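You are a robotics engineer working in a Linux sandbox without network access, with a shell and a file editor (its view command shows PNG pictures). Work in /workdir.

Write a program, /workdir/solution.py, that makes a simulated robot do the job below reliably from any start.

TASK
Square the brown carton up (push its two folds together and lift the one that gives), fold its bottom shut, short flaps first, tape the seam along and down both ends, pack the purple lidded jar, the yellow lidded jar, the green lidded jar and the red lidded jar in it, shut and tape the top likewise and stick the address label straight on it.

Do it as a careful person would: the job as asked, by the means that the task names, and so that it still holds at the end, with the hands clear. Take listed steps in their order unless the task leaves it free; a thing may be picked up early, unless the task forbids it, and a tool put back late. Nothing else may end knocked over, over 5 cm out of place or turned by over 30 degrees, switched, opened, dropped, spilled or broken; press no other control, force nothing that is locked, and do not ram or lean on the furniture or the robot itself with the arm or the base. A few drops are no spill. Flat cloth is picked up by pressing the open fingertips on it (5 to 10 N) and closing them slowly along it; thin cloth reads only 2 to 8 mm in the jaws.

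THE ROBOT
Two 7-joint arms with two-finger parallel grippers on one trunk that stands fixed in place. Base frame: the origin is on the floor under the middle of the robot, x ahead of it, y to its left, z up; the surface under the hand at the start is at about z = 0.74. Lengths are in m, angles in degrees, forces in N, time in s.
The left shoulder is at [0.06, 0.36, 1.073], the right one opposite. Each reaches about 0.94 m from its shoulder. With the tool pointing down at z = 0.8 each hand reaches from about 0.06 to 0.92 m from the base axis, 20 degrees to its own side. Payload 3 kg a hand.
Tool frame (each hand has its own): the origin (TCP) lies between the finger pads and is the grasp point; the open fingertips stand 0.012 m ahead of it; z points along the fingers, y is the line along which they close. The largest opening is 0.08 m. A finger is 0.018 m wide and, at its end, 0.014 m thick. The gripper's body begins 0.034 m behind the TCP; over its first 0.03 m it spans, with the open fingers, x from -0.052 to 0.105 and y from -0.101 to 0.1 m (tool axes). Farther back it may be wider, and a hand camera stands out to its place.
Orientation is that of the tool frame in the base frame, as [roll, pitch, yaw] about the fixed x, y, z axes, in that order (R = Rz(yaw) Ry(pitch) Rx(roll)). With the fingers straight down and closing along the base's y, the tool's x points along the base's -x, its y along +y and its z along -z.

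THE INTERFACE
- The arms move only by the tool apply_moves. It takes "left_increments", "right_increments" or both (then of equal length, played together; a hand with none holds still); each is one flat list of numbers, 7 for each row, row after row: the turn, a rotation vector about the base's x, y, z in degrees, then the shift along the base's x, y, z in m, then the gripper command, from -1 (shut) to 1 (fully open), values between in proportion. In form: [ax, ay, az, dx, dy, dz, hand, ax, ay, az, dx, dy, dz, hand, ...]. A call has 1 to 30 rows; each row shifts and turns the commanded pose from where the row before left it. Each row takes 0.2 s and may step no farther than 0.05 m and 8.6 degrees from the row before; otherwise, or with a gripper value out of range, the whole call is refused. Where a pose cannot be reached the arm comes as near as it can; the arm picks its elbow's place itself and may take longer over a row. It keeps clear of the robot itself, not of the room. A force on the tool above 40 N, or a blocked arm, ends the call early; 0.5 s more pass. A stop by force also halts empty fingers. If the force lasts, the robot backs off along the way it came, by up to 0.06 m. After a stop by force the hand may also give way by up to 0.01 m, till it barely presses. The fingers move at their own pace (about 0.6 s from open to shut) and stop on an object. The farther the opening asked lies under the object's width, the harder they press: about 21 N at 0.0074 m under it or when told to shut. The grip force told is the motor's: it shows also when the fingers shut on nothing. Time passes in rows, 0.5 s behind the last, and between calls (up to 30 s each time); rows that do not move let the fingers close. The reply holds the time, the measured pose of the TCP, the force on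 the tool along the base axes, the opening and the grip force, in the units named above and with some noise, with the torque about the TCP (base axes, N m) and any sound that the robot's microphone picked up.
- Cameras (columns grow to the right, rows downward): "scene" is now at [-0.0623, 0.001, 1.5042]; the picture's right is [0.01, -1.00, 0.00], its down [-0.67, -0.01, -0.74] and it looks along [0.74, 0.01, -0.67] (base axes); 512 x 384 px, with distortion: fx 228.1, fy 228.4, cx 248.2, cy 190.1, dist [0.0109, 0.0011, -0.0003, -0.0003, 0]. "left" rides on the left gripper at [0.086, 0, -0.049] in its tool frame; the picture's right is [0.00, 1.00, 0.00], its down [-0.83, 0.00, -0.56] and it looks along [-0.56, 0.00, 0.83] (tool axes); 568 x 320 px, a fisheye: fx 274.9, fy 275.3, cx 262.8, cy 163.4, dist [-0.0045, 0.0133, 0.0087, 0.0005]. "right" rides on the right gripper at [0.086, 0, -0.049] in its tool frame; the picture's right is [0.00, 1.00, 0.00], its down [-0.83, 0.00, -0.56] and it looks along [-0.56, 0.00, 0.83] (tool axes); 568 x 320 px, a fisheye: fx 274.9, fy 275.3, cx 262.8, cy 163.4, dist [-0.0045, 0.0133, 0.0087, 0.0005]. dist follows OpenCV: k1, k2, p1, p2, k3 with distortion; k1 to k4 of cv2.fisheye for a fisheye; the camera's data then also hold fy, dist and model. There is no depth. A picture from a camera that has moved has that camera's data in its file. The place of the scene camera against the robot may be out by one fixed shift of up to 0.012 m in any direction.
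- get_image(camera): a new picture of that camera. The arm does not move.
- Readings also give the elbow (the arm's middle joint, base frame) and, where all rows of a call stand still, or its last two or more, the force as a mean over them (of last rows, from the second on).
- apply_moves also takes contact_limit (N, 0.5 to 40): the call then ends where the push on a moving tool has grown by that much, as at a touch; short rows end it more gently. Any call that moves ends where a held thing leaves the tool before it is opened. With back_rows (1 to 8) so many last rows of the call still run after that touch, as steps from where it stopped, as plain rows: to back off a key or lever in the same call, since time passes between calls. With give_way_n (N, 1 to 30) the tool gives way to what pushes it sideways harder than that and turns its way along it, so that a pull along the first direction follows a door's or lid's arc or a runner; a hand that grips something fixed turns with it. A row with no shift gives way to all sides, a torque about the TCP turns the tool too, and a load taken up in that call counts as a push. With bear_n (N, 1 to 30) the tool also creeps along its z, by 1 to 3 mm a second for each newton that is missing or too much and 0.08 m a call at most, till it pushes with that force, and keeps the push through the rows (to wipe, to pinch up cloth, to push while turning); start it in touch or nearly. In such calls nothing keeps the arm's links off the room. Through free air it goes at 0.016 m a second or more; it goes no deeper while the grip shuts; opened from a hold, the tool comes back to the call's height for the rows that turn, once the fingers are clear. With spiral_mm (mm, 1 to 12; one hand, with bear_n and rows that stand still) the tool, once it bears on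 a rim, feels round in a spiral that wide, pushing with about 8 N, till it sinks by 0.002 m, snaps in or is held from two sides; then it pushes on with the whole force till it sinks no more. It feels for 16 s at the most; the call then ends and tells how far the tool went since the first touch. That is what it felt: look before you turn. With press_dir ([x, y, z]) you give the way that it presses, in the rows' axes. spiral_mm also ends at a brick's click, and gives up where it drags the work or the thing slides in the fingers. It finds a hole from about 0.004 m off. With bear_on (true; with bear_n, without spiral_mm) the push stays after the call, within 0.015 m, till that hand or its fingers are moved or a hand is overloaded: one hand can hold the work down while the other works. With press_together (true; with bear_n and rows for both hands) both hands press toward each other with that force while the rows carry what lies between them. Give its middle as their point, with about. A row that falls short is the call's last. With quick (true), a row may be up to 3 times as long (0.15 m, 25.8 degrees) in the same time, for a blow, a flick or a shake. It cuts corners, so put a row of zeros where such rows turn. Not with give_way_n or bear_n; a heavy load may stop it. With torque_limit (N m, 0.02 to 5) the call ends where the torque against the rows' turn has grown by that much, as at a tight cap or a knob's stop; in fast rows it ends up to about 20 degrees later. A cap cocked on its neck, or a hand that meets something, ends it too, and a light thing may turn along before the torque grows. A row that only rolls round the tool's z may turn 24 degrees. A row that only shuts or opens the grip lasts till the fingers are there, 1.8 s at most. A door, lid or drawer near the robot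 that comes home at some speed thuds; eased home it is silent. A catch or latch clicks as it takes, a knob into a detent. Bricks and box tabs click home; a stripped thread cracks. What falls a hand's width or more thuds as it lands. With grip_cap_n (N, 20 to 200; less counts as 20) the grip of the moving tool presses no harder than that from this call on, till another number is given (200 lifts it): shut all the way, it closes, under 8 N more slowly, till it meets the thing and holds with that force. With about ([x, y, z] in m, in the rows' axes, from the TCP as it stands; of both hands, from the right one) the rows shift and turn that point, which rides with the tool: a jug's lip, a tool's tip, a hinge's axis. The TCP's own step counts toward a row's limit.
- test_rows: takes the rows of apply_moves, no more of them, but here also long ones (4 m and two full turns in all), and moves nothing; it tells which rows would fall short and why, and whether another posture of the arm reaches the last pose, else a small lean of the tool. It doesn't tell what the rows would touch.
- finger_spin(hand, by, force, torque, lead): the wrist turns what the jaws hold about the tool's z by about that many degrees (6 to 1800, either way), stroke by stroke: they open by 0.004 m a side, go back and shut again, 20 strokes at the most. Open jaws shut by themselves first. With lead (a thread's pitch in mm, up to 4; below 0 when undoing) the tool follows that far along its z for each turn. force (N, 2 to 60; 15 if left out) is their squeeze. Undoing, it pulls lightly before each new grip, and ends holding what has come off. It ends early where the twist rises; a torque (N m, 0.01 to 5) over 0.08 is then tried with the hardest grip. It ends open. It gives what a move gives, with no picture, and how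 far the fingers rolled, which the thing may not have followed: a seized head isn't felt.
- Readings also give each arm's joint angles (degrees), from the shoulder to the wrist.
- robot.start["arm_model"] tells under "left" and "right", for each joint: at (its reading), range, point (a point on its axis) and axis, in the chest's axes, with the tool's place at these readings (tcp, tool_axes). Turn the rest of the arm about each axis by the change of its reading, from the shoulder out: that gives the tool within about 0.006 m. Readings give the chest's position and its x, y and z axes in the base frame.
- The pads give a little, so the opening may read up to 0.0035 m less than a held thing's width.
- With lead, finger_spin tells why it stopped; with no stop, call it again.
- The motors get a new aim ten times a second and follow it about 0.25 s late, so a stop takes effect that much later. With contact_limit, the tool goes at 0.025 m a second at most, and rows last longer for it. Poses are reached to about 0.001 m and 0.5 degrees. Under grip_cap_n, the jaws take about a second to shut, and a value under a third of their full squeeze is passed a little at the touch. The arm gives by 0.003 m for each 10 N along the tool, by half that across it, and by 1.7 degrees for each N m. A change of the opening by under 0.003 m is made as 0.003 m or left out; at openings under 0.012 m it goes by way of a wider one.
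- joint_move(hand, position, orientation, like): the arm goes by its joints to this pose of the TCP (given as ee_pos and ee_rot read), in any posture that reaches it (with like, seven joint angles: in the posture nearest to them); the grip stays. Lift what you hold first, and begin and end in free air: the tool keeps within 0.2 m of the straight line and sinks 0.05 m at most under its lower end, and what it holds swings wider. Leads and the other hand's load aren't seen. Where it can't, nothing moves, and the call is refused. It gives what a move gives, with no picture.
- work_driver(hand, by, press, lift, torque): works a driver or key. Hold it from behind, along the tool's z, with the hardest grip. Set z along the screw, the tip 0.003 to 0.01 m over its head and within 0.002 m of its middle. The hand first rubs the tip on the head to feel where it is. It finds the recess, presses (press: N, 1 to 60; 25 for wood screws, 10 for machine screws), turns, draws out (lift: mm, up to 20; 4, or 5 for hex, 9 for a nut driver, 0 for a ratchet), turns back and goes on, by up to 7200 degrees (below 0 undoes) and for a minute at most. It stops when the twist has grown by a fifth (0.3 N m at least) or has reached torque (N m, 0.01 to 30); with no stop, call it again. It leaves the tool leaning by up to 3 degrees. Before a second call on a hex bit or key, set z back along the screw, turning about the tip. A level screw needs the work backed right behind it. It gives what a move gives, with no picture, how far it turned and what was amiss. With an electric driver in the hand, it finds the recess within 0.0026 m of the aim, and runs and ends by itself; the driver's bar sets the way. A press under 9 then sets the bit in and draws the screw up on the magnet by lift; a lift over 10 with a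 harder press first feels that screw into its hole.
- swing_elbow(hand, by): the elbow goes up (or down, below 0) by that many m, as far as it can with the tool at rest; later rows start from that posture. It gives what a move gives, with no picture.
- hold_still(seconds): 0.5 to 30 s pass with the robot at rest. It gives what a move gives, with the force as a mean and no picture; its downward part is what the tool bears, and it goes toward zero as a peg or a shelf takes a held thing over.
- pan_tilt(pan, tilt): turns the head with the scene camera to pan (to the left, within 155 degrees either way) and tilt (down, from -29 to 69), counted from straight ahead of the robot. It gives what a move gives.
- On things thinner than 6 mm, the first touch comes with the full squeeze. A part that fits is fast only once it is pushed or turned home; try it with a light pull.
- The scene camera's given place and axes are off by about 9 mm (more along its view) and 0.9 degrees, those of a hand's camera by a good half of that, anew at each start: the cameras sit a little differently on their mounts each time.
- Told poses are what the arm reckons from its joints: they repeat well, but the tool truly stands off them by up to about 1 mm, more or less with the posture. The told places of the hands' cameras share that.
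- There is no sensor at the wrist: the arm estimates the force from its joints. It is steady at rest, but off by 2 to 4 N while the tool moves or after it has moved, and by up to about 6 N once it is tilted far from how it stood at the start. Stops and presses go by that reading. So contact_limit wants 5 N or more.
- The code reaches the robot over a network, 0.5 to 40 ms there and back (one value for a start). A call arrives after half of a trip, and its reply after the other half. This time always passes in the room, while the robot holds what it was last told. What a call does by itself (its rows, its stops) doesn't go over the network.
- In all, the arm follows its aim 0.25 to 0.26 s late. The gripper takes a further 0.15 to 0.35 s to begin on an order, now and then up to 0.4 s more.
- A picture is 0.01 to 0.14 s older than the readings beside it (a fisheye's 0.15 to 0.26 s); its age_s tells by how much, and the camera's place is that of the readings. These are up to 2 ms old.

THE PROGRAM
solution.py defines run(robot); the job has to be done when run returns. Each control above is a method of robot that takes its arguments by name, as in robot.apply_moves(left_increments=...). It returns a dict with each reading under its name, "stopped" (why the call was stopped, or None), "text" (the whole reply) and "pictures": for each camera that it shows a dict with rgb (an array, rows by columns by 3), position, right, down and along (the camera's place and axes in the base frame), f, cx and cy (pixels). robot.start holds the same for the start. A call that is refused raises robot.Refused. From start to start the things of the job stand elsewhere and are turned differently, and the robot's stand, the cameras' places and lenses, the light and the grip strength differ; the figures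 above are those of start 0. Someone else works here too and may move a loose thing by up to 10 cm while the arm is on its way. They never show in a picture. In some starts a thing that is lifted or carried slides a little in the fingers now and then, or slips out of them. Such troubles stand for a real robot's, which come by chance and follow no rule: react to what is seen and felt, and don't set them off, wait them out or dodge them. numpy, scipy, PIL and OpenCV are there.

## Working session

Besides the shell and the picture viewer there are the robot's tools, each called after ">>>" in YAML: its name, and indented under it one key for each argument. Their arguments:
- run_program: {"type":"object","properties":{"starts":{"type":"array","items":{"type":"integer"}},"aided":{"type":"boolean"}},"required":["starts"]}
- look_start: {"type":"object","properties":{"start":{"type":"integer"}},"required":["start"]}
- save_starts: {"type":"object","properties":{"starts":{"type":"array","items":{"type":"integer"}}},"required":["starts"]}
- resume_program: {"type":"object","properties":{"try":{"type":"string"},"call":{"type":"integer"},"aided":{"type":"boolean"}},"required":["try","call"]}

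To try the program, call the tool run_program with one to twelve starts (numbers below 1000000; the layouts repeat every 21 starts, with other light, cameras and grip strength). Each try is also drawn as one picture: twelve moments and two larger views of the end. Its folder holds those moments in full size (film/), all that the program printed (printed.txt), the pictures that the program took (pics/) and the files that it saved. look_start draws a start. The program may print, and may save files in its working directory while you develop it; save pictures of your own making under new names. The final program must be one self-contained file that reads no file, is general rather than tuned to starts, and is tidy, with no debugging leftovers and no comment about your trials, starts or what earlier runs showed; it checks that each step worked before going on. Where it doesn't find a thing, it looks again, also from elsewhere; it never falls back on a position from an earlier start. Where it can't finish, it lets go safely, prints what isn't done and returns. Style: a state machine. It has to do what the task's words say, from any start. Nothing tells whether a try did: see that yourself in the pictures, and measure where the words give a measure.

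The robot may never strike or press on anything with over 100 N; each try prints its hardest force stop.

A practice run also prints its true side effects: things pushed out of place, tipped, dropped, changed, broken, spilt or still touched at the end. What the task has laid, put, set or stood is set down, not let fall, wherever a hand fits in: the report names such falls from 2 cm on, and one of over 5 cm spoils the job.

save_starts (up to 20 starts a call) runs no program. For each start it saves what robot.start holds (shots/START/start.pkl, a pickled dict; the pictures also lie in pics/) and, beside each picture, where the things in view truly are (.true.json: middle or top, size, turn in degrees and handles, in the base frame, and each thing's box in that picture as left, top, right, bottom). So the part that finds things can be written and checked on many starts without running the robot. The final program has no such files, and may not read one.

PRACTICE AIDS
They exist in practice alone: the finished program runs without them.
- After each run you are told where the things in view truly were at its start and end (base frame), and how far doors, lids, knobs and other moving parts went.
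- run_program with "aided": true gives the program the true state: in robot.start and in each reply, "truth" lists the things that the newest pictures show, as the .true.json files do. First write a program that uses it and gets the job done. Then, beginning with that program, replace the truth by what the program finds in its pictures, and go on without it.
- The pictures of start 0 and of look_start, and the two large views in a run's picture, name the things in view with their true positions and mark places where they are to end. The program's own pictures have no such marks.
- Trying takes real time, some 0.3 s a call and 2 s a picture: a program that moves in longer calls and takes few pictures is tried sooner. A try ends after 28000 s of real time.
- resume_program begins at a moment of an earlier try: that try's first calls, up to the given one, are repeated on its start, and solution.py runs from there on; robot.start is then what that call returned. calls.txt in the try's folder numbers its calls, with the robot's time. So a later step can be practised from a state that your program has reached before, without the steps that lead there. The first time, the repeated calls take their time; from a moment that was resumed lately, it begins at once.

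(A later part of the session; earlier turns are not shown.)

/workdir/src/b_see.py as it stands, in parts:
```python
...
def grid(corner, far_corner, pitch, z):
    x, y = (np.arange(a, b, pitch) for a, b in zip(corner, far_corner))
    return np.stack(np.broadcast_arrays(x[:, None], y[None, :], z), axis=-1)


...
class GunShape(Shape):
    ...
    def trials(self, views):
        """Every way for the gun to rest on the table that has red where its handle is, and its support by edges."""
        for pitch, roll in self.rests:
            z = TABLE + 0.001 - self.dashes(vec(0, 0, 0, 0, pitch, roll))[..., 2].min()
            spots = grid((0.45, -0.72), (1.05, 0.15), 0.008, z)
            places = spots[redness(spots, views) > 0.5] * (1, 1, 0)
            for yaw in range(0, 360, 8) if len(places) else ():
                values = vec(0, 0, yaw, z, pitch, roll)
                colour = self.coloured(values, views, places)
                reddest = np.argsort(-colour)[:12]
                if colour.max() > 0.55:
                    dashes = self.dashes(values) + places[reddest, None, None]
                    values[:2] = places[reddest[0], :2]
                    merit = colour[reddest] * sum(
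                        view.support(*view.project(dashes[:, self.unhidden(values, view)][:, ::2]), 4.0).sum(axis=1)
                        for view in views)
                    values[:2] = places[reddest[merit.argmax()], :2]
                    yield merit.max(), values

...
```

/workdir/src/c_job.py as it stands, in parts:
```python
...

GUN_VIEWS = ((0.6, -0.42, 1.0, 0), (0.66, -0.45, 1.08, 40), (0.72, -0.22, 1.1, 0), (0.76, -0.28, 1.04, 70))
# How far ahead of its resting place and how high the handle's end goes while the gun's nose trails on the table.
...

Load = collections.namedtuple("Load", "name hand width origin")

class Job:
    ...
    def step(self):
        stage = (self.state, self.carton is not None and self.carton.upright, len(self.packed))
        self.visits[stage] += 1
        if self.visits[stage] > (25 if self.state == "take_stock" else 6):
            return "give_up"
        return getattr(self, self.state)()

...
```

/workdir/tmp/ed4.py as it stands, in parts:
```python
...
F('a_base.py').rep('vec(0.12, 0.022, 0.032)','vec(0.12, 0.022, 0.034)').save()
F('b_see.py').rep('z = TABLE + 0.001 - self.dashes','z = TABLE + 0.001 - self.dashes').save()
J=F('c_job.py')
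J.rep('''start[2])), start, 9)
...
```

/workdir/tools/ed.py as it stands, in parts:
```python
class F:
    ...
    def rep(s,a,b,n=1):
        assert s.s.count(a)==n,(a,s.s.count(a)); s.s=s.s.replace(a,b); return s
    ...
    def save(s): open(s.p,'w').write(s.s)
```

View /workdir/tmp/a.png

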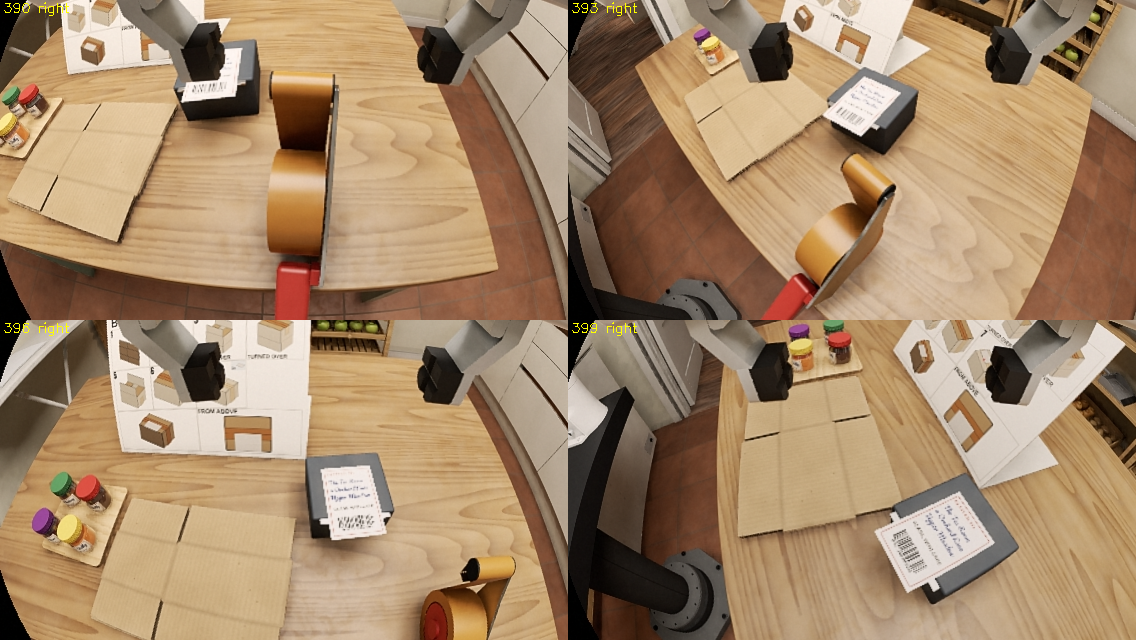

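```bash
cd /workdir/tools; cat > /tmp/e1.py <<'EOF'
from ed import F
F('c_job.py').rep('''GUN_VIEWS = ((0.6, -0.42, 1.0, 0), (0.66, -0.45, 1.08, 40), (0.72, -0.22, 1.1, 0), (0.76, -0.28, 1.04, 70))''',
'''GUN_VIEWS = ((0.6, -0.42, 1.0, 0), (0.66, -0.45, 1.08, 40), (0.47, -0.4, 1.08, 0), (0.72, -0.26, 1.1, 0),
             (0.76, -0.28, 1.04, 70))''').rep('''        if self.visits[stage] > (25 if self.state == "take_stock" else 6):''',
'''        if self.visits[stage] > PATIENCE.get(self.state, 6):''').rep('''Load = collections''','''PATIENCE = {"take_stock": 36, "recover": 12, "seize_gun": 15}     # visits to a state per stage of the job

Load = collections''').save()
F('b_see.py').rep('grid((0.45, -0.72), (1.05, 0.15), 0.008, z)','grid((0.42, -0.72), (1.05, 0.15), 0.008, z)').save()
EOF
PYTHONPATH=.:$PYTHONPATH python3 /tmp/e1.py; cd ..; python3 tools/build.py strict=0; cat tmp/k12.py | head -50
```

```text
exec(open('/workdir/tmp/k11.py').read().split("if __name__")[0])
from aik import aik
for yaw in (-150,-125,-90,0,90,180,210,235):
    q,m=aik('right',vec(.7,-.45,.9),rot(Z,yaw)@DOWN); k=(np.abs(q[:,2])<10)&(q[:,9]>1.1)&(np.abs(q[:,0])<40)
    print(yaw,np.round(q[k][:1,:7]))
J.carton=carton=Carton(vec(.655,-.078,0),-3,False)
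for hx,hy,yaw in ((.65,-.47,10),(.67,-.44,-8),(.66,-.49,20)):
    J.gun_home=home=Gun(vec(hx,hy,.769),yaw); hold,tool=J.on_handle(home); path=J.tipping(hold,yaw)[::-1]; tr=J.trail(); here=level(carton.at(.01,-.16,0),1.15)
    p=[J.roller_at(-AT_WALL-.04,.07,-25)]+[J.nose_down(carton.at(u,v,0),.203) for u,v in ((-.03,-.04),(.01,-.16))]
    a=p+[J.nose_down(here,.03)]+path
    print('return',round(path_margin('right',dense(a),jump=25),1))
    a=p+[(between(here,tr[0],s),t) for s,(_,t) in zip(np.linspace(0,1,9),path)]+[(x,tool) for x in tr]
    print('trail',round(path_margin('right',dense(a),jump=25),1),np.round(tr[0],2))
    start,*pa=tr; R=rot(Z,yaw+180)@rot(Y,20)@DOWN
    a=[(x,tool) for x in pa[::-1]]+J.turning(between(start,pa[0],.8),start[2],yaw,yaw+180)+[(level(between(start,pa[0],.8),start[2]),rot(Z,yaw+180)@rot(Y,-10)@DOWN)]+[(x,R) for x in tr]
    print('flip',round(path_margin('right',dense(a),jump=25),1))
```

>>> run_program:
  starts: [42,43,44,45,46,47,48,49,50,51]
  aided: true

```text
start 42: the program ran to its end; ended at 1003 s after 508 calls; force stops 0; side effects: none; picture: runs/072_start42/film.png
truly, at the start (base frame, m): brown carton middle [0.713, 0.023, 0.742], turned -82.0 degrees; purple lidded jar middle [0.771, 0.291, 0.782], turned -103.0 degrees; brown carton inside top [0.669, 0.017, 0.813], turned -82.0 degrees; yellow lidded jar middle [0.763, 0.201, 0.782], turned -85.0 degrees; green lidded jar middle [0.857, 0.283, 0.782], turned -90.0 degrees; red lidded jar middle [0.849, 0.193, 0.782], turned -107.0 degrees; address label middle [0.826, -0.281, 0.815], turned -85.0 degrees; brown carton back bottom flap middle [0.646, -0.127, 0.751], turned to 0.0 degrees (shut 90.0, open 0.0); brown carton left bottom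 flap middle [0.628, 0.037, 0.748], turned to 0.0 degrees (shut 90.0, open 0.0); brown carton back wall middle [0.732, -0.115, 0.751], turned to 178.0 degrees (shut 90.0, open 0.0); parcel board middle [0.81, 0.242, 0.745], turned -95.0 degrees; brown carton left wall middle [0.71, 0.048, 0.748], turned to 2.0 degrees (shut 90.0, open 0.0); brown carton front bottom flap middle [0.627, 0.012, 0.742], turned to 0.0 degrees (shut 90.0, open 0.0); brown carton left top flap middle [0.791, 0.059, 0.748], turned to 0.0 degrees (shut 90.0, open 0.0); brown carton back top flap middle [0.817, -0.104, 0.751], turned to 0.0 degrees (shut 90.0, open 0.0); brown carton front top flap middle [0.799, 0.035, 0.742], turned to 0.0 degrees (shut 90.0, open 0.0)
truly, at the end (base frame, m): brown carton middle [0.633, -0.149, 0.792], turned 171.0 degrees; address label middle [0.636, -0.105, 0.845], turned -99.0 degrees; brown carton front top flap middle [0.639, -0.114, 0.843], turned to 90.3 degrees (shut 90.0, open 0.0); brown carton right top flap middle [0.581, -0.067, 0.839], turned to 89.9 degrees (shut 90.0, open 0.0); brown carton right wall middle [0.546, -0.062, 0.792], turned to 87.6 degrees (shut 90.0, open 0.0); brown carton left top flap middle [0.702, -0.088, 0.839], turned to 89.9 degrees (shut 90.0, open 0.0); brown carton back top flap middle [0.644, -0.041, 0.843], turned to 90.2 degrees (shut 90.0, open 0.0); brown carton left wall middle [0.737, -0.092, 0.792], turned to 87.6 degrees (shut 90.0, open 0.0); brown carton back wall middle [0.65, -0.006, 0.792], turned to 92.4 degrees (shut 90.0, open 0.0); red tape gun middle [0.764, -0.447, 0.769], turned 13.0 degrees; parcel board middle [0.81, 0.242, 0.745], turned -95.0 degrees; label feeder middle [0.852, -0.278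, 0.777], turned -85.0 degrees
truly, parts that move: brown carton back bottom flap turns from 90 (shut) to 0 (open) degrees: 0 at the start, -89.9 to 90.6 on the way, 90 at the end; brown carton left bottom flap turns from 90 (shut) to 0 (open) degrees: 0 at the start, 0 to 105.4 on the way, 89.7 at the end; brown carton back wall turns from 90 (shut) to 0 (open) degrees: 178 at the start, 46.2 to 178 on the way, 92.4 at the end; brown carton left wall turns from 90 (shut) to 0 (open) degrees: 2 at the start, 2 to 90 on the way, 87.6 at the end; brown carton front bottom flap turns from 90 (shut) to 0 (open) degrees: 0 at the start, -90.4 to 90.3 on the way, 90 at the end; brown carton left top flap turns from 90 (shut) to 0 (open) degrees: 0 at the start, -102.6 to 98.6 on the way, 89.9 at the end; brown carton back top flap turns from 90 (shut) to 0 (open) degrees: 0 at the start, -119.6 to 90.4 on the way, 90.2 at the end; brown carton front top flap turns from 90 (shut) to 0 (open) degrees: 0 at the start, -119 to 90.3 on the way, 90.3 at the end

start 43: the program ran to its end; ended at 1009 s after 507 calls; force stops 0; side effects: none; picture: runs/072_start43/film.png
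truly, at the start (base frame, m): brown carton middle [0.724, 0.006, 0.742], turned -105.0 degrees; purple lidded jar middle [0.762, 0.29, 0.782], turned -98.0 degrees; brown carton inside top [0.681, 0.017, 0.813], turned -105.0 degrees; yellow lidded jar middle [0.762, 0.2, 0.782], turned -80.0 degrees; green lidded jar middle [0.848, 0.29, 0.782], turned -85.0 degrees; red lidded jar middle [0.848, 0.2, 0.782], turned -102.0 degrees; address label middle [0.849, -0.3, 0.815], turned -83.0 degrees; brown carton back bottom flap middle [0.605, -0.108, 0.751], turned to 0.0 degrees (shut 90.0, open 0.0); brown carton right bottom flap middle [0.602, -0.133, 0.744], turned to -0.0 degrees (shut 90.0, open 0.0); brown carton back wall middle [0.688, -0.13, 0.751], turned to 178.0 degrees (shut 90.0, open 0.0); brown carton back top flap middle [0.772, -0.152, 0.751], turned to 0.0 degrees (shut 90.0, open 0.0); brown carton front bottom flap middle [0.64, 0.028, 0.742], turned to 0.0 degrees (shut 90.0, open 0.0); brown carton left bottom flap middle [0.65, 0.051, 0.748], turned to 0.0 degrees (shut 90.0, open 0.0); brown carton left wall middle [0.73, 0.03, 0.748], turned to 2.0 degrees (shut 90.0, open 0.0); brown carton front top flap middle [0.807, -0.016, 0.742], turned to 0.0 degrees (shut 90.0, open 0.0); brown carton left top flap middle [0.81, 0.009, 0.748], turned to 0.0 degrees (shut 90.0, open 0.0)
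truly, at the end (base frame, m): brown carton middle [0.643, -0.149, 0.792], turned 173.0 degrees; address label middle [0.646, -0.106, 0.845], turned -96.0 degrees; brown carton front top flap middle [0.648, -0.113, 0.843], turned to 90.2 degrees (shut 90.0, open 0.0); brown carton right top flap middle [0.589, -0.068, 0.839], turned to 89.9 degrees (shut 90.0, open 0.0); brown carton right wall middle [0.553, -0.065, 0.792], turned to 87.8 degrees (shut 90.0, open 0.0); brown carton back top flap middle [0.651, -0.041, 0.843], turned to 90.2 degrees (shut 90.0, open 0.0); brown carton left top flap middle [0.71, -0.086, 0.839], turned to 89.9 degrees (shut 90.0, open 0.0); brown carton left wall middle [0.746, -0.089, 0.792], turned to 87.8 degrees (shut 90.0, open 0.0); red tape gun middle [0.749, -0.439, 0.769], turned 13.0 degrees; brown carton back wall middle [0.656, -0.005, 0.792], turned to 92.2 degrees (shut 90.0, open 0.0); parcel board middle [0.805, 0.245, 0.745], turned -90.0 degrees
truly, parts that move: brown carton back bottom flap turns from 90 (shut) to 0 (open) degrees: 0 at the start, -88.9 to 90.3 on the way, 90 at the end; brown carton right bottom flap turns from 90 (shut) to 0 (open) degrees: -0 at the start, -0 to 101.9 on the way, 89.7 at the end; brown carton back wall turns from 90 (shut) to 0 (open) degrees: 178 at the start, 47.1 to 178 on the way, 92.2 at the end; brown carton back top flap turns from 90 (shut) to 0 (open) degrees: 0 at the start, -118 to 90.4 on the way, 90.2 at the end; brown carton front bottom flap turns from 90 (shut) to 0 (open) degrees: 0 at the start, -88.4 to 90.3 on the way, 90 at the end; brown carton left bottom flap turns from 90 (shut) to 0 (open) degrees: 0 at the start, 0 to 103.6 on the way, 89.7 at the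 end; brown carton left wall turns from 90 (shut) to 0 (open) degrees: 2 at the start, 2 to 89 on the way, 87.8 at the end; brown carton front top flap turns from 90 (shut) to 0 (open) degrees: 0 at the start, -118.5 to 90.3 on the way, 90.2 at the end

start 44: the program ran to its end; ended at 999 s after 508 calls; force stops 0; side effects: none; picture: runs/072_start44/film.png
truly, at the start (base frame, m): brown carton middle [0.735, 0.008, 0.742], turned -83.0 degrees; purple lidded jar middle [0.752, 0.287, 0.782], turned -87.0 degrees; brown carton inside top [0.691, 0.003, 0.813], turned -83.0 degrees; yellow lidded jar middle [0.769, 0.199, 0.782], turned -69.0 degrees; green lidded jar middle [0.836, 0.303, 0.782], turned -74.0 degrees; red lidded jar middle [0.854, 0.215, 0.782], turned -91.0 degrees; address label middle [0.851, -0.284, 0.815], turned -87.0 degrees; brown carton back bottom flap middle [0.665, -0.141, 0.751], turned to 0.0 degrees (shut 90.0, open 0.0); brown carton back wall middle [0.751, -0.131, 0.751], turned to 178.0 degrees (shut 90.0, open 0.0); brown carton front bottom flap middle [0.649, -0.002, 0.742], turned to 0.0 degrees (shut 90.0, open 0.0); brown carton left bottom flap middle [0.65, 0.024, 0.748], turned to 0.0 degrees (shut 90.0, open 0.0); brown carton left wall middle [0.732, 0.033, 0.748], turned to 2.0 degrees (shut 90.0, open 0.0); red tape gun middle [0.737, -0.429, 0.769], turned 11.0 degrees; brown carton back top flap middle [0.837, -0.121, 0.751], turned to 0.0 degrees (shut 90.0, open 0.0); parcel board middle [0.803, 0.251, 0.745], turned -79.0 degrees; label feeder middle [0.877, -0.283, 0.777], turned -87.0 degrees
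truly, at the end (base frame, m): brown carton middle [0.633, -0.15, 0.792], turned 172.0 degrees; address label middle [0.633, -0.107, 0.845], turned -98.0 degrees; brown carton front top flap middle [0.638, -0.115, 0.843], turned to 90.3 degrees (shut 90.0, open 0.0); brown carton right top flap middle [0.58, -0.069, 0.839], turned to 89.9 degrees (shut 90.0, open 0.0); brown carton right wall middle [0.544, -0.066, 0.792], turned to 87.8 degrees (shut 90.0, open 0.0); brown carton left top flap middle [0.701, -0.088, 0.839], turned to 89.9 degrees (shut 90.0, open 0.0); brown carton back top flap middle [0.643, -0.043, 0.843], turned to 90.2 degrees (shut 90.0, open 0.0); red tape gun middle [0.741, -0.425, 0.769], turned 10.0 degrees; brown carton left wall middle [0.736, -0.092, 0.792], turned to 87.8 degrees (shut 90.0, open 0.0); brown carton back wall middle [0.647, -0.007, 0.792], turned to 92.2 degrees (shut 90.0, open 0.0); parcel board middle [0.803, 0.251, 0.745], turned -79.0 degrees
truly, parts that move: brown carton back bottom flap turns from 90 (shut) to 0 (open) degrees: 0 at the start, -89.3 to 90.6 on the way, 90 at the end; brown carton back wall turns from 90 (shut) to 0 (open) degrees: 178 at the start, 46.8 to 178 on the way, 92.2 at the end; brown carton front bottom flap turns from 90 (shut) to 0 (open) degrees: 0 at the start, -90.4 to 90.3 on the way, 90 at the end; brown carton left bottom flap turns from 90 (shut) to 0 (open) degrees: 0 at the start, 0 to 103.9 on the way, 89.7 at the end; brown carton left wall turns from 90 (shut) to 0 (open) degrees: 2 at the start, 2 to 89.6 on the way, 87.8 at the end; brown carton back top flap turns from 90 (shut) to 0 (open) degrees: 0 at the start, -117.3 to 90.3 on the way, 90.2 at the end; brown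 carton left top flap turns from 90 (shut) to 0 (open) degrees: 0 at the start, -103.1 to 100.5 on the way, 89.9 at the end; brown carton right bottom flap turns from 90 (shut) to 0 (open) degrees: -0 at the start, -0 to 104.9 on the way, 89.7 at the end

start 45: the program ran to its end; ended at 1018 s after 515 calls; force stops 0; side effects: none; picture: runs/072_start45/film.png
truly, at the start (base frame, m): brown carton middle [0.722, -0.006, 0.742], turned -103.0 degrees; purple lidded jar middle [0.748, 0.287, 0.782], turned -85.0 degrees; brown carton inside top [0.678, 0.004, 0.813], turned -103.0 degrees; yellow lidded jar middle [0.768, 0.199, 0.782], turned -67.0 degrees; green lidded jar middle [0.832, 0.306, 0.782], turned -72.0 degrees; red lidded jar middle [0.852, 0.218, 0.782], turned -89.0 degrees; address label middle [0.848, -0.295, 0.815], turned -93.0 degrees; brown carton back bottom flap middle [0.606, -0.123, 0.751], turned to 0.0 degrees (shut 90.0, open 0.0); brown carton back wall middle [0.69, -0.142, 0.751], turned to 178.0 degrees (shut 90.0, open 0.0); brown carton back top flap middle [0.774, -0.162, 0.751], turned to 0.0 degrees (shut 90.0, open 0.0); red tape gun middle [0.745, -0.425, 0.769], turned 10.0 degrees; parcel board middle [0.8, 0.253, 0.745], turned -77.0 degrees; label feeder middle [0.874, -0.296, 0.777], turned -93.0 degrees; brown carton front bottom flap middle [0.637, 0.014, 0.742], turned to 0.0 degrees (shut 90.0, open 0.0); brown carton left bottom flap middle [0.647, 0.037, 0.748], turned to 0.0 degrees (shut 90.0, open 0.0); brown carton left wall middle [0.727, 0.018, 0.748], turned to 2.0 degrees (shut 90.0, open 0.0)
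truly, at the end (base frame, m): brown carton middle [0.638, -0.152, 0.792], turned 173.0 degrees; address label middle [0.64, -0.108, 0.845], turned -98.0 degrees; brown carton front top flap middle [0.643, -0.117, 0.843], turned to 90.3 degrees (shut 90.0, open 0.0); brown carton right top flap middle [0.584, -0.072, 0.839], turned to 89.9 degrees (shut 90.0, open 0.0); brown carton right wall middle [0.549, -0.068, 0.792], turned to 87.9 degrees (shut 90.0, open 0.0); brown carton back top flap middle [0.647, -0.045, 0.843], turned to 90.2 degrees (shut 90.0, open 0.0); brown carton left top flap middle [0.706, -0.09, 0.839], turned to 89.9 degrees (shut 90.0, open 0.0); brown carton left wall middle [0.741, -0.093, 0.792], turned to 87.9 degrees (shut 90.0, open 0.0); red tape gun middle [0.749, -0.429, 0.769], turned 10.0 degrees; brown carton back wall middle [0.652, -0.009, 0.792], turned to 92.1 degrees (shut 90.0, open 0.0); parcel board middle [0.8, 0.253, 0.745], turned -77.0 degrees
truly, parts that move: brown carton back bottom flap turns from 90 (shut) to 0 (open) degrees: 0 at the start, -89.5 to 90.6 on the way, 90 at the end; brown carton back wall turns from 90 (shut) to 0 (open) degrees: 178 at the start, 46.5 to 178 on the way, 92.1 at the end; brown carton back top flap turns from 90 (shut) to 0 (open) degrees: 0 at the start, -120 to 90.5 on the way, 90.2 at the end; brown carton front bottom flap turns from 90 (shut) to 0 (open) degrees: 0 at the start, -89.1 to 90.3 on the way, 90 at the end; brown carton left bottom flap turns from 90 (shut) to 0 (open) degrees: 0 at the start, 0 to 104 on the way, 89.7 at the end; brown carton left wall turns from 90 (shut) to 0 (open) degrees: 2 at the start, 2 to 89.9 on the way, 87.9 at the end; brown carton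 right bottom flap turns from 90 (shut) to 0 (open) degrees: -0 at the start, -0 to 101 on the way, 89.7 at the end; brown carton right wall turns from 90 (shut) to 0 (open) degrees: 2 at the start, 2 to 133.5 on the way, 87.9 at the end

start 46: the program ran to its end; ended at 1003 s after 507 calls; force stops 0; side effects: none; picture: runs/072_start46/film.png
truly, at the start (base frame, m): brown carton middle [0.711, 0.034, 0.742], turned -99.0 degrees; purple lidded jar middle [0.756, 0.294, 0.782], turned -98.0 degrees; brown carton inside top [0.667, 0.041, 0.813], turned -99.0 degrees; yellow lidded jar middle [0.756, 0.204, 0.782], turned -80.0 degrees; green lidded jar middle [0.842, 0.293, 0.782], turned -85.0 degrees; red lidded jar middle [0.842, 0.203, 0.782], turned -102.0 degrees; address label middle [0.828, -0.273, 0.815], turned -88.0 degrees; brown carton back bottom flap middle [0.604, -0.091, 0.751], turned to 0.0 degrees (shut 90.0, open 0.0); brown carton back wall middle [0.69, -0.104, 0.751], turned to 178.0 degrees (shut 90.0, open 0.0); brown carton front bottom flap middle [0.626, 0.047, 0.742], turned to 0.0 degrees (shut 90.0, open 0.0); brown carton back top flap middle [0.775, -0.118, 0.751], turned to 0.0 degrees (shut 90.0, open 0.0); brown carton left bottom flap middle [0.634, 0.071, 0.748], turned to 0.0 degrees (shut 90.0, open 0.0); brown carton left wall middle [0.715, 0.059, 0.748], turned to 2.0 degrees (shut 90.0, open 0.0); label feeder middle [0.854, -0.272, 0.777], turned -88.0 degrees; red tape gun middle [0.75, -0.452, 0.769], turned 12.0 degrees; parcel board middle [0.799, 0.249, 0.745], turned -90.0 degrees
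truly, at the end (base frame, m): brown carton middle [0.634, -0.151, 0.792], turned 172.0 degrees; address label middle [0.636, -0.107, 0.845], turned -99.0 degrees; brown carton front top flap middle [0.638, -0.115, 0.843], turned to 90.3 degrees (shut 90.0, open 0.0); brown carton right top flap middle [0.58, -0.069, 0.839], turned to 89.9 degrees (shut 90.0, open 0.0); brown carton right wall middle [0.545, -0.066, 0.792], turned to 87.5 degrees (shut 90.0, open 0.0); brown carton left top flap middle [0.701, -0.089, 0.839], turned to 89.9 degrees (shut 90.0, open 0.0); brown carton back top flap middle [0.643, -0.043, 0.843], turned to 90.2 degrees (shut 90.0, open 0.0); brown carton left wall middle [0.736, -0.092, 0.792], turned to 87.5 degrees (shut 90.0, open 0.0); red tape gun middle [0.754, -0.449, 0.769], turned 10.0 degrees; brown carton back wall middle [0.647, -0.008, 0.792], turned to 92.5 degrees (shut 90.0, open 0.0); parcel board middle [0.799, 0.249, 0.745], turned -90.0 degrees; label feeder middle [0.854, -0.272, 0.777], turned -88.0 degrees
truly, parts that move: brown carton back bottom flap turns from 90 (shut) to 0 (open) degrees: 0 at the start, -89.3 to 90.6 on the way, 90 at the end; brown carton back wall turns from 90 (shut) to 0 (open) degrees: 178 at the start, 46.3 to 178 on the way, 92.5 at the end; brown carton front bottom flap turns from 90 (shut) to 0 (open) degrees: 0 at the start, -89.5 to 90.3 on the way, 90 at the end; brown carton back top flap turns from 90 (shut) to 0 (open) degrees: 0 at the start, -118.6 to 90.5 on the way, 90.2 at the end; brown carton left bottom flap turns from 90 (shut) to 0 (open) degrees: 0 at the start, 0 to 104.6 on the way, 89.7 at the end; brown carton left wall turns from 90 (shut) to 0 (open)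 degrees: 2 at the start, 2 to 133.7 on the way, 87.5 at the end; brown carton right bottom flap turns from 90 (shut) to 0 (open) degrees: -0 at the start, -0 to 102.2 on the way, 89.7 at the end; brown carton right wall turns from 90 (shut) to 0 (open) degrees: 2 at the start, 2 to 133.7 on the way, 87.5 at the end

start 47: the program ran to its end; ended at 998 s after 509 calls; force stops 0; side effects: none; picture: runs/072_start47/film.png
truly, at the start (base frame, m): brown carton middle [0.723, 0.013, 0.742], turned -83.0 degrees; purple lidded jar middle [0.765, 0.3, 0.782], turned -103.0 degrees; brown carton inside top [0.679, 0.008, 0.813], turned -83.0 degrees; yellow lidded jar middle [0.757, 0.21, 0.782], turned -85.0 degrees; green lidded jar middle [0.851, 0.292, 0.782], turned -90.0 degrees; red lidded jar middle [0.842, 0.202, 0.782], turned -107.0 degrees; address label middle [0.834, -0.285, 0.815], turned -82.0 degrees; brown carton back bottom flap middle [0.655, -0.136, 0.751], turned to 0.0 degrees (shut 90.0, open 0.0); brown carton front bottom flap middle [0.638, 0.003, 0.742], turned to 0.0 degrees (shut 90.0, open 0.0); brown carton back wall middle [0.74, -0.126, 0.751], turned to 178.0 degrees (shut 90.0, open 0.0); brown carton left bottom flap middle [0.639, 0.028, 0.748], turned to 0.0 degrees (shut 90.0, open 0.0); brown carton left wall middle [0.72, 0.038, 0.748], turned to 2.0 degrees (shut 90.0, open 0.0); brown carton back top flap middle [0.826, -0.115, 0.751], turned to 0.0 degrees (shut 90.0, open 0.0); parcel board middle [0.804, 0.251, 0.745], turned -95.0 degrees; brown carton front top flap middle [0.809, 0.024, 0.742], turned to 0.0 degrees (shut 90.0, open 0.0); brown carton left top flap middle [0.802, 0.048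, 0.748], turned to 0.0 degrees (shut 90.0, open 0.0)
truly, at the end (base frame, m): brown carton middle [0.639, -0.152, 0.792], turned 173.0 degrees; address label middle [0.643, -0.109, 0.845], turned -96.0 degrees; brown carton front top flap middle [0.644, -0.117, 0.843], turned to 90.3 degrees (shut 90.0, open 0.0); brown carton right top flap middle [0.585, -0.072, 0.839], turned to 89.9 degrees (shut 90.0, open 0.0); brown carton right wall middle [0.549, -0.069, 0.792], turned to 87.8 degrees (shut 90.0, open 0.0); brown carton back top flap middle [0.647, -0.044, 0.843], turned to 90.2 degrees (shut 90.0, open 0.0); brown carton left top flap middle [0.706, -0.089, 0.839], turned to 89.9 degrees (shut 90.0, open 0.0); brown carton left wall middle [0.742, -0.092, 0.792], turned to 87.8 degrees (shut 90.0, open 0.0); red tape gun middle [0.753, -0.424, 0.769], turned 10.0 degrees; brown carton back wall middle [0.651, -0.009, 0.792], turned to 92.2 degrees (shut 90.0, open 0.0); parcel board middle [0.804, 0.251, 0.745], turned -95.0 degrees
truly, parts that move: brown carton back bottom flap turns from 90 (shut) to 0 (open) degrees: 0 at the start, -88.5 to 90.3 on the way, 90 at the end; brown carton front bottom flap turns from 90 (shut) to 0 (open) degrees: 0 at the start, -90.1 to 90.3 on the way, 90 at the end; brown carton back wall turns from 90 (shut) to 0 (open) degrees: 178 at the start, 46.2 to 178 on the way, 92.2 at the end; brown carton left bottom flap turns from 90 (shut) to 0 (open) degrees: 0 at the start, 0 to 103.2 on the way, 89.7 at the end; brown carton left wall turns from 90 (shut) to 0 (open) degrees: 2 at the start, 2 to 90.5 on the way, 87.8 at the end; brown carton back top flap turns from 90 (shut) to 0 (open) degrees: 0 at the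 start, -118.3 to 90.3 on the way, 90.2 at the end; brown carton front top flap turns from 90 (shut) to 0 (open) degrees: 0 at the start, -119.9 to 90.3 on the way, 90.3 at the end; brown carton left top flap turns from 90 (shut) to 0 (open) degrees: 0 at the start, -102.5 to 98.6 on the way, 89.9 at the end

start 48: the program ran to its end; ended at 1010 s after 516 calls; force stops 0; side effects: none; picture: runs/072_start48/film.png
truly, at the start (base frame, m): brown carton middle [0.711, 0.029, 0.742], turned -89.0 degrees; purple lidded jar middle [0.779, 0.29, 0.782], turned -101.0 degrees; brown carton inside top [0.667, 0.028, 0.813], turned -89.0 degrees; yellow lidded jar middle [0.775, 0.2, 0.782], turned -83.0 degrees; green lidded jar middle [0.865, 0.286, 0.782], turned -88.0 degrees; red lidded jar middle [0.861, 0.196, 0.782], turned -105.0 degrees; address label middle [0.825, -0.29, 0.815], turned -83.0 degrees; brown carton back bottom flap middle [0.627, -0.112, 0.751], turned to 0.0 degrees (shut 90.0, open 0.0); brown carton back wall middle [0.713, -0.111, 0.751], turned to 178.0 degrees (shut 90.0, open 0.0); brown carton back top flap middle [0.8, -0.11, 0.751], turned to 0.0 degrees (shut 90.0, open 0.0); brown carton front bottom flap middle [0.625, 0.027, 0.742], turned to 0.0 degrees (shut 90.0, open 0.0); brown carton left bottom flap middle [0.629, 0.053, 0.748], turned to 0.0 degrees (shut 90.0, open 0.0); label feeder middle [0.851, -0.287, 0.777], turned -83.0 degrees; brown carton left wall middle [0.711, 0.054, 0.748], turned to 2.0 degrees (shut 90.0, open 0.0); brown carton front top flap middle [0.798, 0.03, 0.742], turned to 0.0 degrees (shut 90.0, open 0.0); brown carton left top flap middle [0.793, 0.055, 0.748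], turned to 0.0 degrees (shut 90.0, open 0.0)
truly, at the end (base frame, m): brown carton middle [0.63, -0.148, 0.792], turned 172.0 degrees; address label middle [0.633, -0.105, 0.845], turned -98.0 degrees; brown carton front top flap middle [0.635, -0.112, 0.843], turned to 90.3 degrees (shut 90.0, open 0.0); brown carton right top flap middle [0.577, -0.066, 0.839], turned to 89.9 degrees (shut 90.0, open 0.0); brown carton right wall middle [0.542, -0.063, 0.792], turned to 87.6 degrees (shut 90.0, open 0.0); brown carton left top flap middle [0.698, -0.086, 0.839], turned to 89.9 degrees (shut 90.0, open 0.0); brown carton back top flap middle [0.64, -0.04, 0.843], turned to 90.2 degrees (shut 90.0, open 0.0); brown carton left wall middle [0.734, -0.09, 0.792], turned to 87.6 degrees (shut 90.0, open 0.0); brown carton back wall middle [0.645, -0.005, 0.792], turned to 92.4 degrees (shut 90.0, open 0.0); red tape gun middle [0.767, -0.461, 0.769], turned 16.0 degrees; label feeder middle [0.851, -0.287, 0.777], turned -83.0 degrees; parcel board middle [0.82, 0.243, 0.745], turned -93.0 degrees
truly, parts that move: brown carton back bottom flap turns from 90 (shut) to 0 (open) degrees: 0 at the start, -89.2 to 90.6 on the way, 90 at the end; brown carton back wall turns from 90 (shut) to 0 (open) degrees: 178 at the start, 46.5 to 178 on the way, 92.4 at the end; brown carton back top flap turns from 90 (shut) to 0 (open) degrees: 0 at the start, -117.4 to 90.3 on the way, 90.2 at the end; brown carton front bottom flap turns from 90 (shut) to 0 (open) degrees: 0 at the start, -90.3 to 90.3 on the way, 90 at the end; brown carton left bottom flap turns from 90 (shut) to 0 (open) degrees: 0 at the start, 0 to 103.3 on the way, 89.7 at the end; brown carton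 left wall turns from 90 (shut) to 0 (open) degrees: 2 at the start, 2 to 89.5 on the way, 87.6 at the end; brown carton front top flap turns from 90 (shut) to 0 (open) degrees: 0 at the start, -119 to 90.3 on the way, 90.3 at the end; brown carton left top flap turns from 90 (shut) to 0 (open) degrees: 0 at the start, -101.4 to 99.2 on the way, 89.9 at the end

start 49: the program ran to its end; ended at 998 s after 510 calls; force stops 0; side effects: none; picture: runs/072_start49/film.png
truly, at the start (base frame, m): brown carton middle [0.74, 0.024, 0.742], turned -95.0 degrees; purple lidded jar middle [0.762, 0.287, 0.782], turned -100.0 degrees; brown carton inside top [0.695, 0.027, 0.813], turned -95.0 degrees; yellow lidded jar middle [0.759, 0.197, 0.782], turned -82.0 degrees; green lidded jar middle [0.848, 0.283, 0.782], turned -87.0 degrees; red lidded jar middle [0.845, 0.194, 0.782], turned -104.0 degrees; address label middle [0.83, -0.277, 0.815], turned -90.0 degrees; brown carton right bottom flap middle [0.644, -0.134, 0.744], turned to -0.0 degrees (shut 90.0, open 0.0); brown carton back bottom flap middle [0.642, -0.109, 0.751], turned to 0.0 degrees (shut 90.0, open 0.0); brown carton back wall middle [0.729, -0.116, 0.751], turned to 178.0 degrees (shut 90.0, open 0.0); label feeder middle [0.856, -0.277, 0.777], turned -90.0 degrees; brown carton back top flap middle [0.815, -0.123, 0.751], turned to 0.0 degrees (shut 90.0, open 0.0); red tape gun middle [0.741, -0.461, 0.769], turned 4.0 degrees; brown carton front bottom flap middle [0.654, 0.031, 0.742], turned to 0.0 degrees (shut 90.0, open 0.0); brown carton left bottom flap middle [0.66, 0.055, 0.748], turned to 0.0 degrees (shut 90.0, open 0.0); brown carton left wall middle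 [0.742, 0.049, 0.748], turned to 2.0 degrees (shut 90.0, open 0.0)
truly, at the end (base frame, m): brown carton middle [0.629, -0.147, 0.792], turned 172.0 degrees; address label middle [0.631, -0.104, 0.845], turned -98.0 degrees; brown carton front top flap middle [0.634, -0.111, 0.843], turned to 90.3 degrees (shut 90.0, open 0.0); brown carton right top flap middle [0.576, -0.065, 0.839], turned to 89.9 degrees (shut 90.0, open 0.0); brown carton right wall middle [0.541, -0.061, 0.792], turned to 87.6 degrees (shut 90.0, open 0.0); brown carton left top flap middle [0.697, -0.085, 0.839], turned to 89.9 degrees (shut 90.0, open 0.0); brown carton back top flap middle [0.639, -0.039, 0.843], turned to 90.2 degrees (shut 90.0, open 0.0); brown carton left wall middle [0.733, -0.089, 0.792], turned to 87.6 degrees (shut 90.0, open 0.0); brown carton back wall middle [0.644, -0.004, 0.792], turned to 92.4 degrees (shut 90.0, open 0.0); red tape gun middle [0.748, -0.46, 0.769], turned 3.0 degrees; parcel board middle [0.804, 0.24, 0.745], turned -92.0 degrees
truly, parts that move: brown carton right bottom flap turns from 90 (shut) to 0 (open) degrees: -0 at the start, -0 to 104.1 on the way, 89.7 at the end; brown carton back bottom flap turns from 90 (shut) to 0 (open) degrees: 0 at the start, -88.8 to 90.6 on the way, 90 at the end; brown carton back wall turns from 90 (shut) to 0 (open) degrees: 178 at the start, 47.1 to 178 on the way, 92.4 at the end; brown carton back top flap turns from 90 (shut) to 0 (open) degrees: 0 at the start, -117.7 to 90.5 on the way, 90.2 at the end; brown carton front bottom flap turns from 90 (shut) to 0 (open) degrees: 0 at the start, -89.9 to 90.3 on the way, 90 at the end; brown carton left bottom flap turns from 90 (shut) to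 0 (open) degrees: 0 at the start, 0 to 103.7 on the way, 89.7 at the end; brown carton left wall turns from 90 (shut) to 0 (open) degrees: 2 at the start, 2 to 89.2 on the way, 87.6 at the end; brown carton right wall turns from 90 (shut) to 0 (open) degrees: 2 at the start, 2 to 132.9 on the way, 87.6 at the end

start 50: the program ran to its end; ended at 1004 s after 509 calls; force stops 0; side effects: none; picture: runs/072_start50/film.png
truly, at the start (base frame, m): brown carton middle [0.711, 0.019, 0.742], turned -85.0 degrees; purple lidded jar middle [0.76, 0.311, 0.782], turned -96.0 degrees; brown carton inside top [0.666, 0.015, 0.813], turned -85.0 degrees; yellow lidded jar middle [0.764, 0.221, 0.782], turned -78.0 degrees; green lidded jar middle [0.846, 0.314, 0.782], turned -83.0 degrees; red lidded jar middle [0.85, 0.224, 0.782], turned -100.0 degrees; address label middle [0.836, -0.275, 0.815], turned -99.0 degrees; brown carton back bottom flap middle [0.636, -0.127, 0.751], turned to 0.0 degrees (shut 90.0, open 0.0); brown carton back wall middle [0.722, -0.121, 0.751], turned to 178.0 degrees (shut 90.0, open 0.0); brown carton front bottom flap middle [0.625, 0.012, 0.742], turned to 0.0 degrees (shut 90.0, open 0.0); brown carton left bottom flap middle [0.627, 0.037, 0.748], turned to 0.0 degrees (shut 90.0, open 0.0); brown carton back top flap middle [0.808, -0.114, 0.751], turned to 0.0 degrees (shut 90.0, open 0.0); brown carton left wall middle [0.709, 0.044, 0.748], turned to 2.0 degrees (shut 90.0, open 0.0); brown carton front top flap middle [0.797, 0.026, 0.742], turned to 0.0 degrees (shut 90.0, open 0.0); brown carton left top flap middle [0.791, 0.05, 0.748], turned to 0.0 degrees (shut 90.0, open 0.0); label feeder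 middle [0.861, -0.279, 0.777], turned -99.0 degrees
truly, at the end (base frame, m): brown carton middle [0.636, -0.149, 0.792], turned 173.0 degrees; address label middle [0.638, -0.106, 0.845], turned -97.0 degrees; brown carton front top flap middle [0.641, -0.113, 0.843], turned to 90.3 degrees (shut 90.0, open 0.0); brown carton right top flap middle [0.582, -0.068, 0.839], turned to 89.9 degrees (shut 90.0, open 0.0); brown carton right wall middle [0.547, -0.065, 0.792], turned to 87.8 degrees (shut 90.0, open 0.0); brown carton back top flap middle [0.645, -0.041, 0.843], turned to 90.2 degrees (shut 90.0, open 0.0); brown carton left top flap middle [0.703, -0.086, 0.839], turned to 89.9 degrees (shut 90.0, open 0.0); brown carton left wall middle [0.739, -0.089, 0.792], turned to 87.8 degrees (shut 90.0, open 0.0); brown carton back wall middle [0.649, -0.006, 0.792], turned to 92.2 degrees (shut 90.0, open 0.0); red tape gun middle [0.763, -0.448, 0.769], turned 14.0 degrees; parcel board middle [0.805, 0.267, 0.745], turned -88.0 degrees
truly, parts that move: brown carton back bottom flap turns from 90 (shut) to 0 (open) degrees: 0 at the start, -89.3 to 90.6 on the way, 90 at the end; brown carton back wall turns from 90 (shut) to 0 (open) degrees: 178 at the start, 46.4 to 178 on the way, 92.2 at the end; brown carton front bottom flap turns from 90 (shut) to 0 (open) degrees: 0 at the start, -90.2 to 90.3 on the way, 90 at the end; brown carton left bottom flap turns from 90 (shut) to 0 (open) degrees: 0 at the start, 0 to 103.5 on the way, 89.7 at the end; brown carton back top flap turns from 90 (shut) to 0 (open) degrees: 0 at the start, -118.3 to 90.4 on the way, 90.2 at the end; brown carton left wall turns from 90 (shut) to 0 (open) degrees: 2 at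 the start, 2 to 133.6 on the way, 87.8 at the end; brown carton front top flap turns from 90 (shut) to 0 (open) degrees: 0 at the start, -119.3 to 90.3 on the way, 90.3 at the end; brown carton left top flap turns from 90 (shut) to 0 (open) degrees: 0 at the start, -102.7 to 100.5 on the way, 89.9 at the end

start 51: the program ran to its end; ended at 1026 s after 523 calls; force stops 0; side effects: none; picture: runs/072_start51/film.png
truly, at the start (base frame, m): brown carton middle [0.727, 0.029, 0.742], turned -88.0 degrees; purple lidded jar middle [0.76, 0.312, 0.782], turned -96.0 degrees; brown carton inside top [0.683, 0.028, 0.813], turned -88.0 degrees; yellow lidded jar middle [0.763, 0.222, 0.782], turned -78.0 degrees; green lidded jar middle [0.846, 0.315, 0.782], turned -83.0 degrees; red lidded jar middle [0.849, 0.225, 0.782], turned -100.0 degrees; address label middle [0.818, -0.289, 0.815], turned -99.0 degrees; brown carton back bottom flap middle [0.646, -0.114, 0.751], turned to 0.0 degrees (shut 90.0, open 0.0); brown carton back wall middle [0.732, -0.111, 0.751], turned to 178.0 degrees (shut 90.0, open 0.0); parcel board middle [0.804, 0.269, 0.745], turned -88.0 degrees; brown carton front bottom flap middle [0.641, 0.026, 0.742], turned to 0.0 degrees (shut 90.0, open 0.0); brown carton left bottom flap middle [0.644, 0.051, 0.748], turned to 0.0 degrees (shut 90.0, open 0.0); brown carton left wall middle [0.726, 0.054, 0.748], turned to 2.0 degrees (shut 90.0, open 0.0); brown carton back top flap middle [0.819, -0.108, 0.751], turned to 0.0 degrees (shut 90.0, open 0.0); label feeder middle [0.844, -0.293, 0.777], turned -99.0 degrees
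truly, at the end (base frame, m): brown carton middle [0.636, -0.153, 0.792], turned 171.0 degrees; address label middle [0.64, -0.108, 0.845], turned -100.0 degrees; brown carton front top flap middle [0.642, -0.117, 0.843], turned to 90.3 degrees (shut 90.0, open 0.0); brown carton right top flap middle [0.585, -0.07, 0.839], turned to 89.9 degrees (shut 90.0, open 0.0); brown carton right wall middle [0.549, -0.066, 0.792], turned to 87.5 degrees (shut 90.0, open 0.0); brown carton left top flap middle [0.705, -0.092, 0.839], turned to 89.9 degrees (shut 90.0, open 0.0); brown carton back top flap middle [0.648, -0.045, 0.843], turned to 90.2 degrees (shut 90.0, open 0.0); brown carton left wall middle [0.741, -0.096, 0.792], turned to 87.5 degrees (shut 90.0, open 0.0); red tape gun middle [0.754, -0.428, 0.769], turned 10.0 degrees; brown carton back wall middle [0.653, -0.01, 0.792], turned to 92.5 degrees (shut 90.0, open 0.0); parcel board middle [0.804, 0.269, 0.745], turned -88.0 degrees; label feeder middle [0.844, -0.293, 0.777], turned -99.0 degrees
truly, parts that move: brown carton back bottom flap turns from 90 (shut) to 0 (open) degrees: 0 at the start, -88.8 to 90.6 on the way, 90 at the end; brown carton back wall turns from 90 (shut) to 0 (open) degrees: 178 at the start, 46.8 to 178 on the way, 92.5 at the end; brown carton front bottom flap turns from 90 (shut) to 0 (open) degrees: 0 at the start, -90.5 to 90.3 on the way, 90 at the end; brown carton left bottom flap turns from 90 (shut) to 0 (open) degrees: 0 at the start, 0 to 102.1 on the way, 89.7 at the end; brown carton left wall turns from 90 (shut) to 0 (open) degrees: 2 at the start, 2 to 89.5 on the way, 87.5 at the end; brown carton back top flap turns from 90 (shut) to 0 (open) degrees: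 0 at the start, -116.9 to 90.4 on the way, 90.2 at the end; brown carton right bottom flap turns from 90 (shut) to 0 (open) degrees: -0 at the start, -0 to 103.4 on the way, 89.7 at the end; brown carton left top flap turns from 90 (shut) to 0 (open) degrees: 0 at the start, -102.7 to 97.6 on the way, 89.9 at the end
Setback in fetch_label: it found no way there; nothing moved
```

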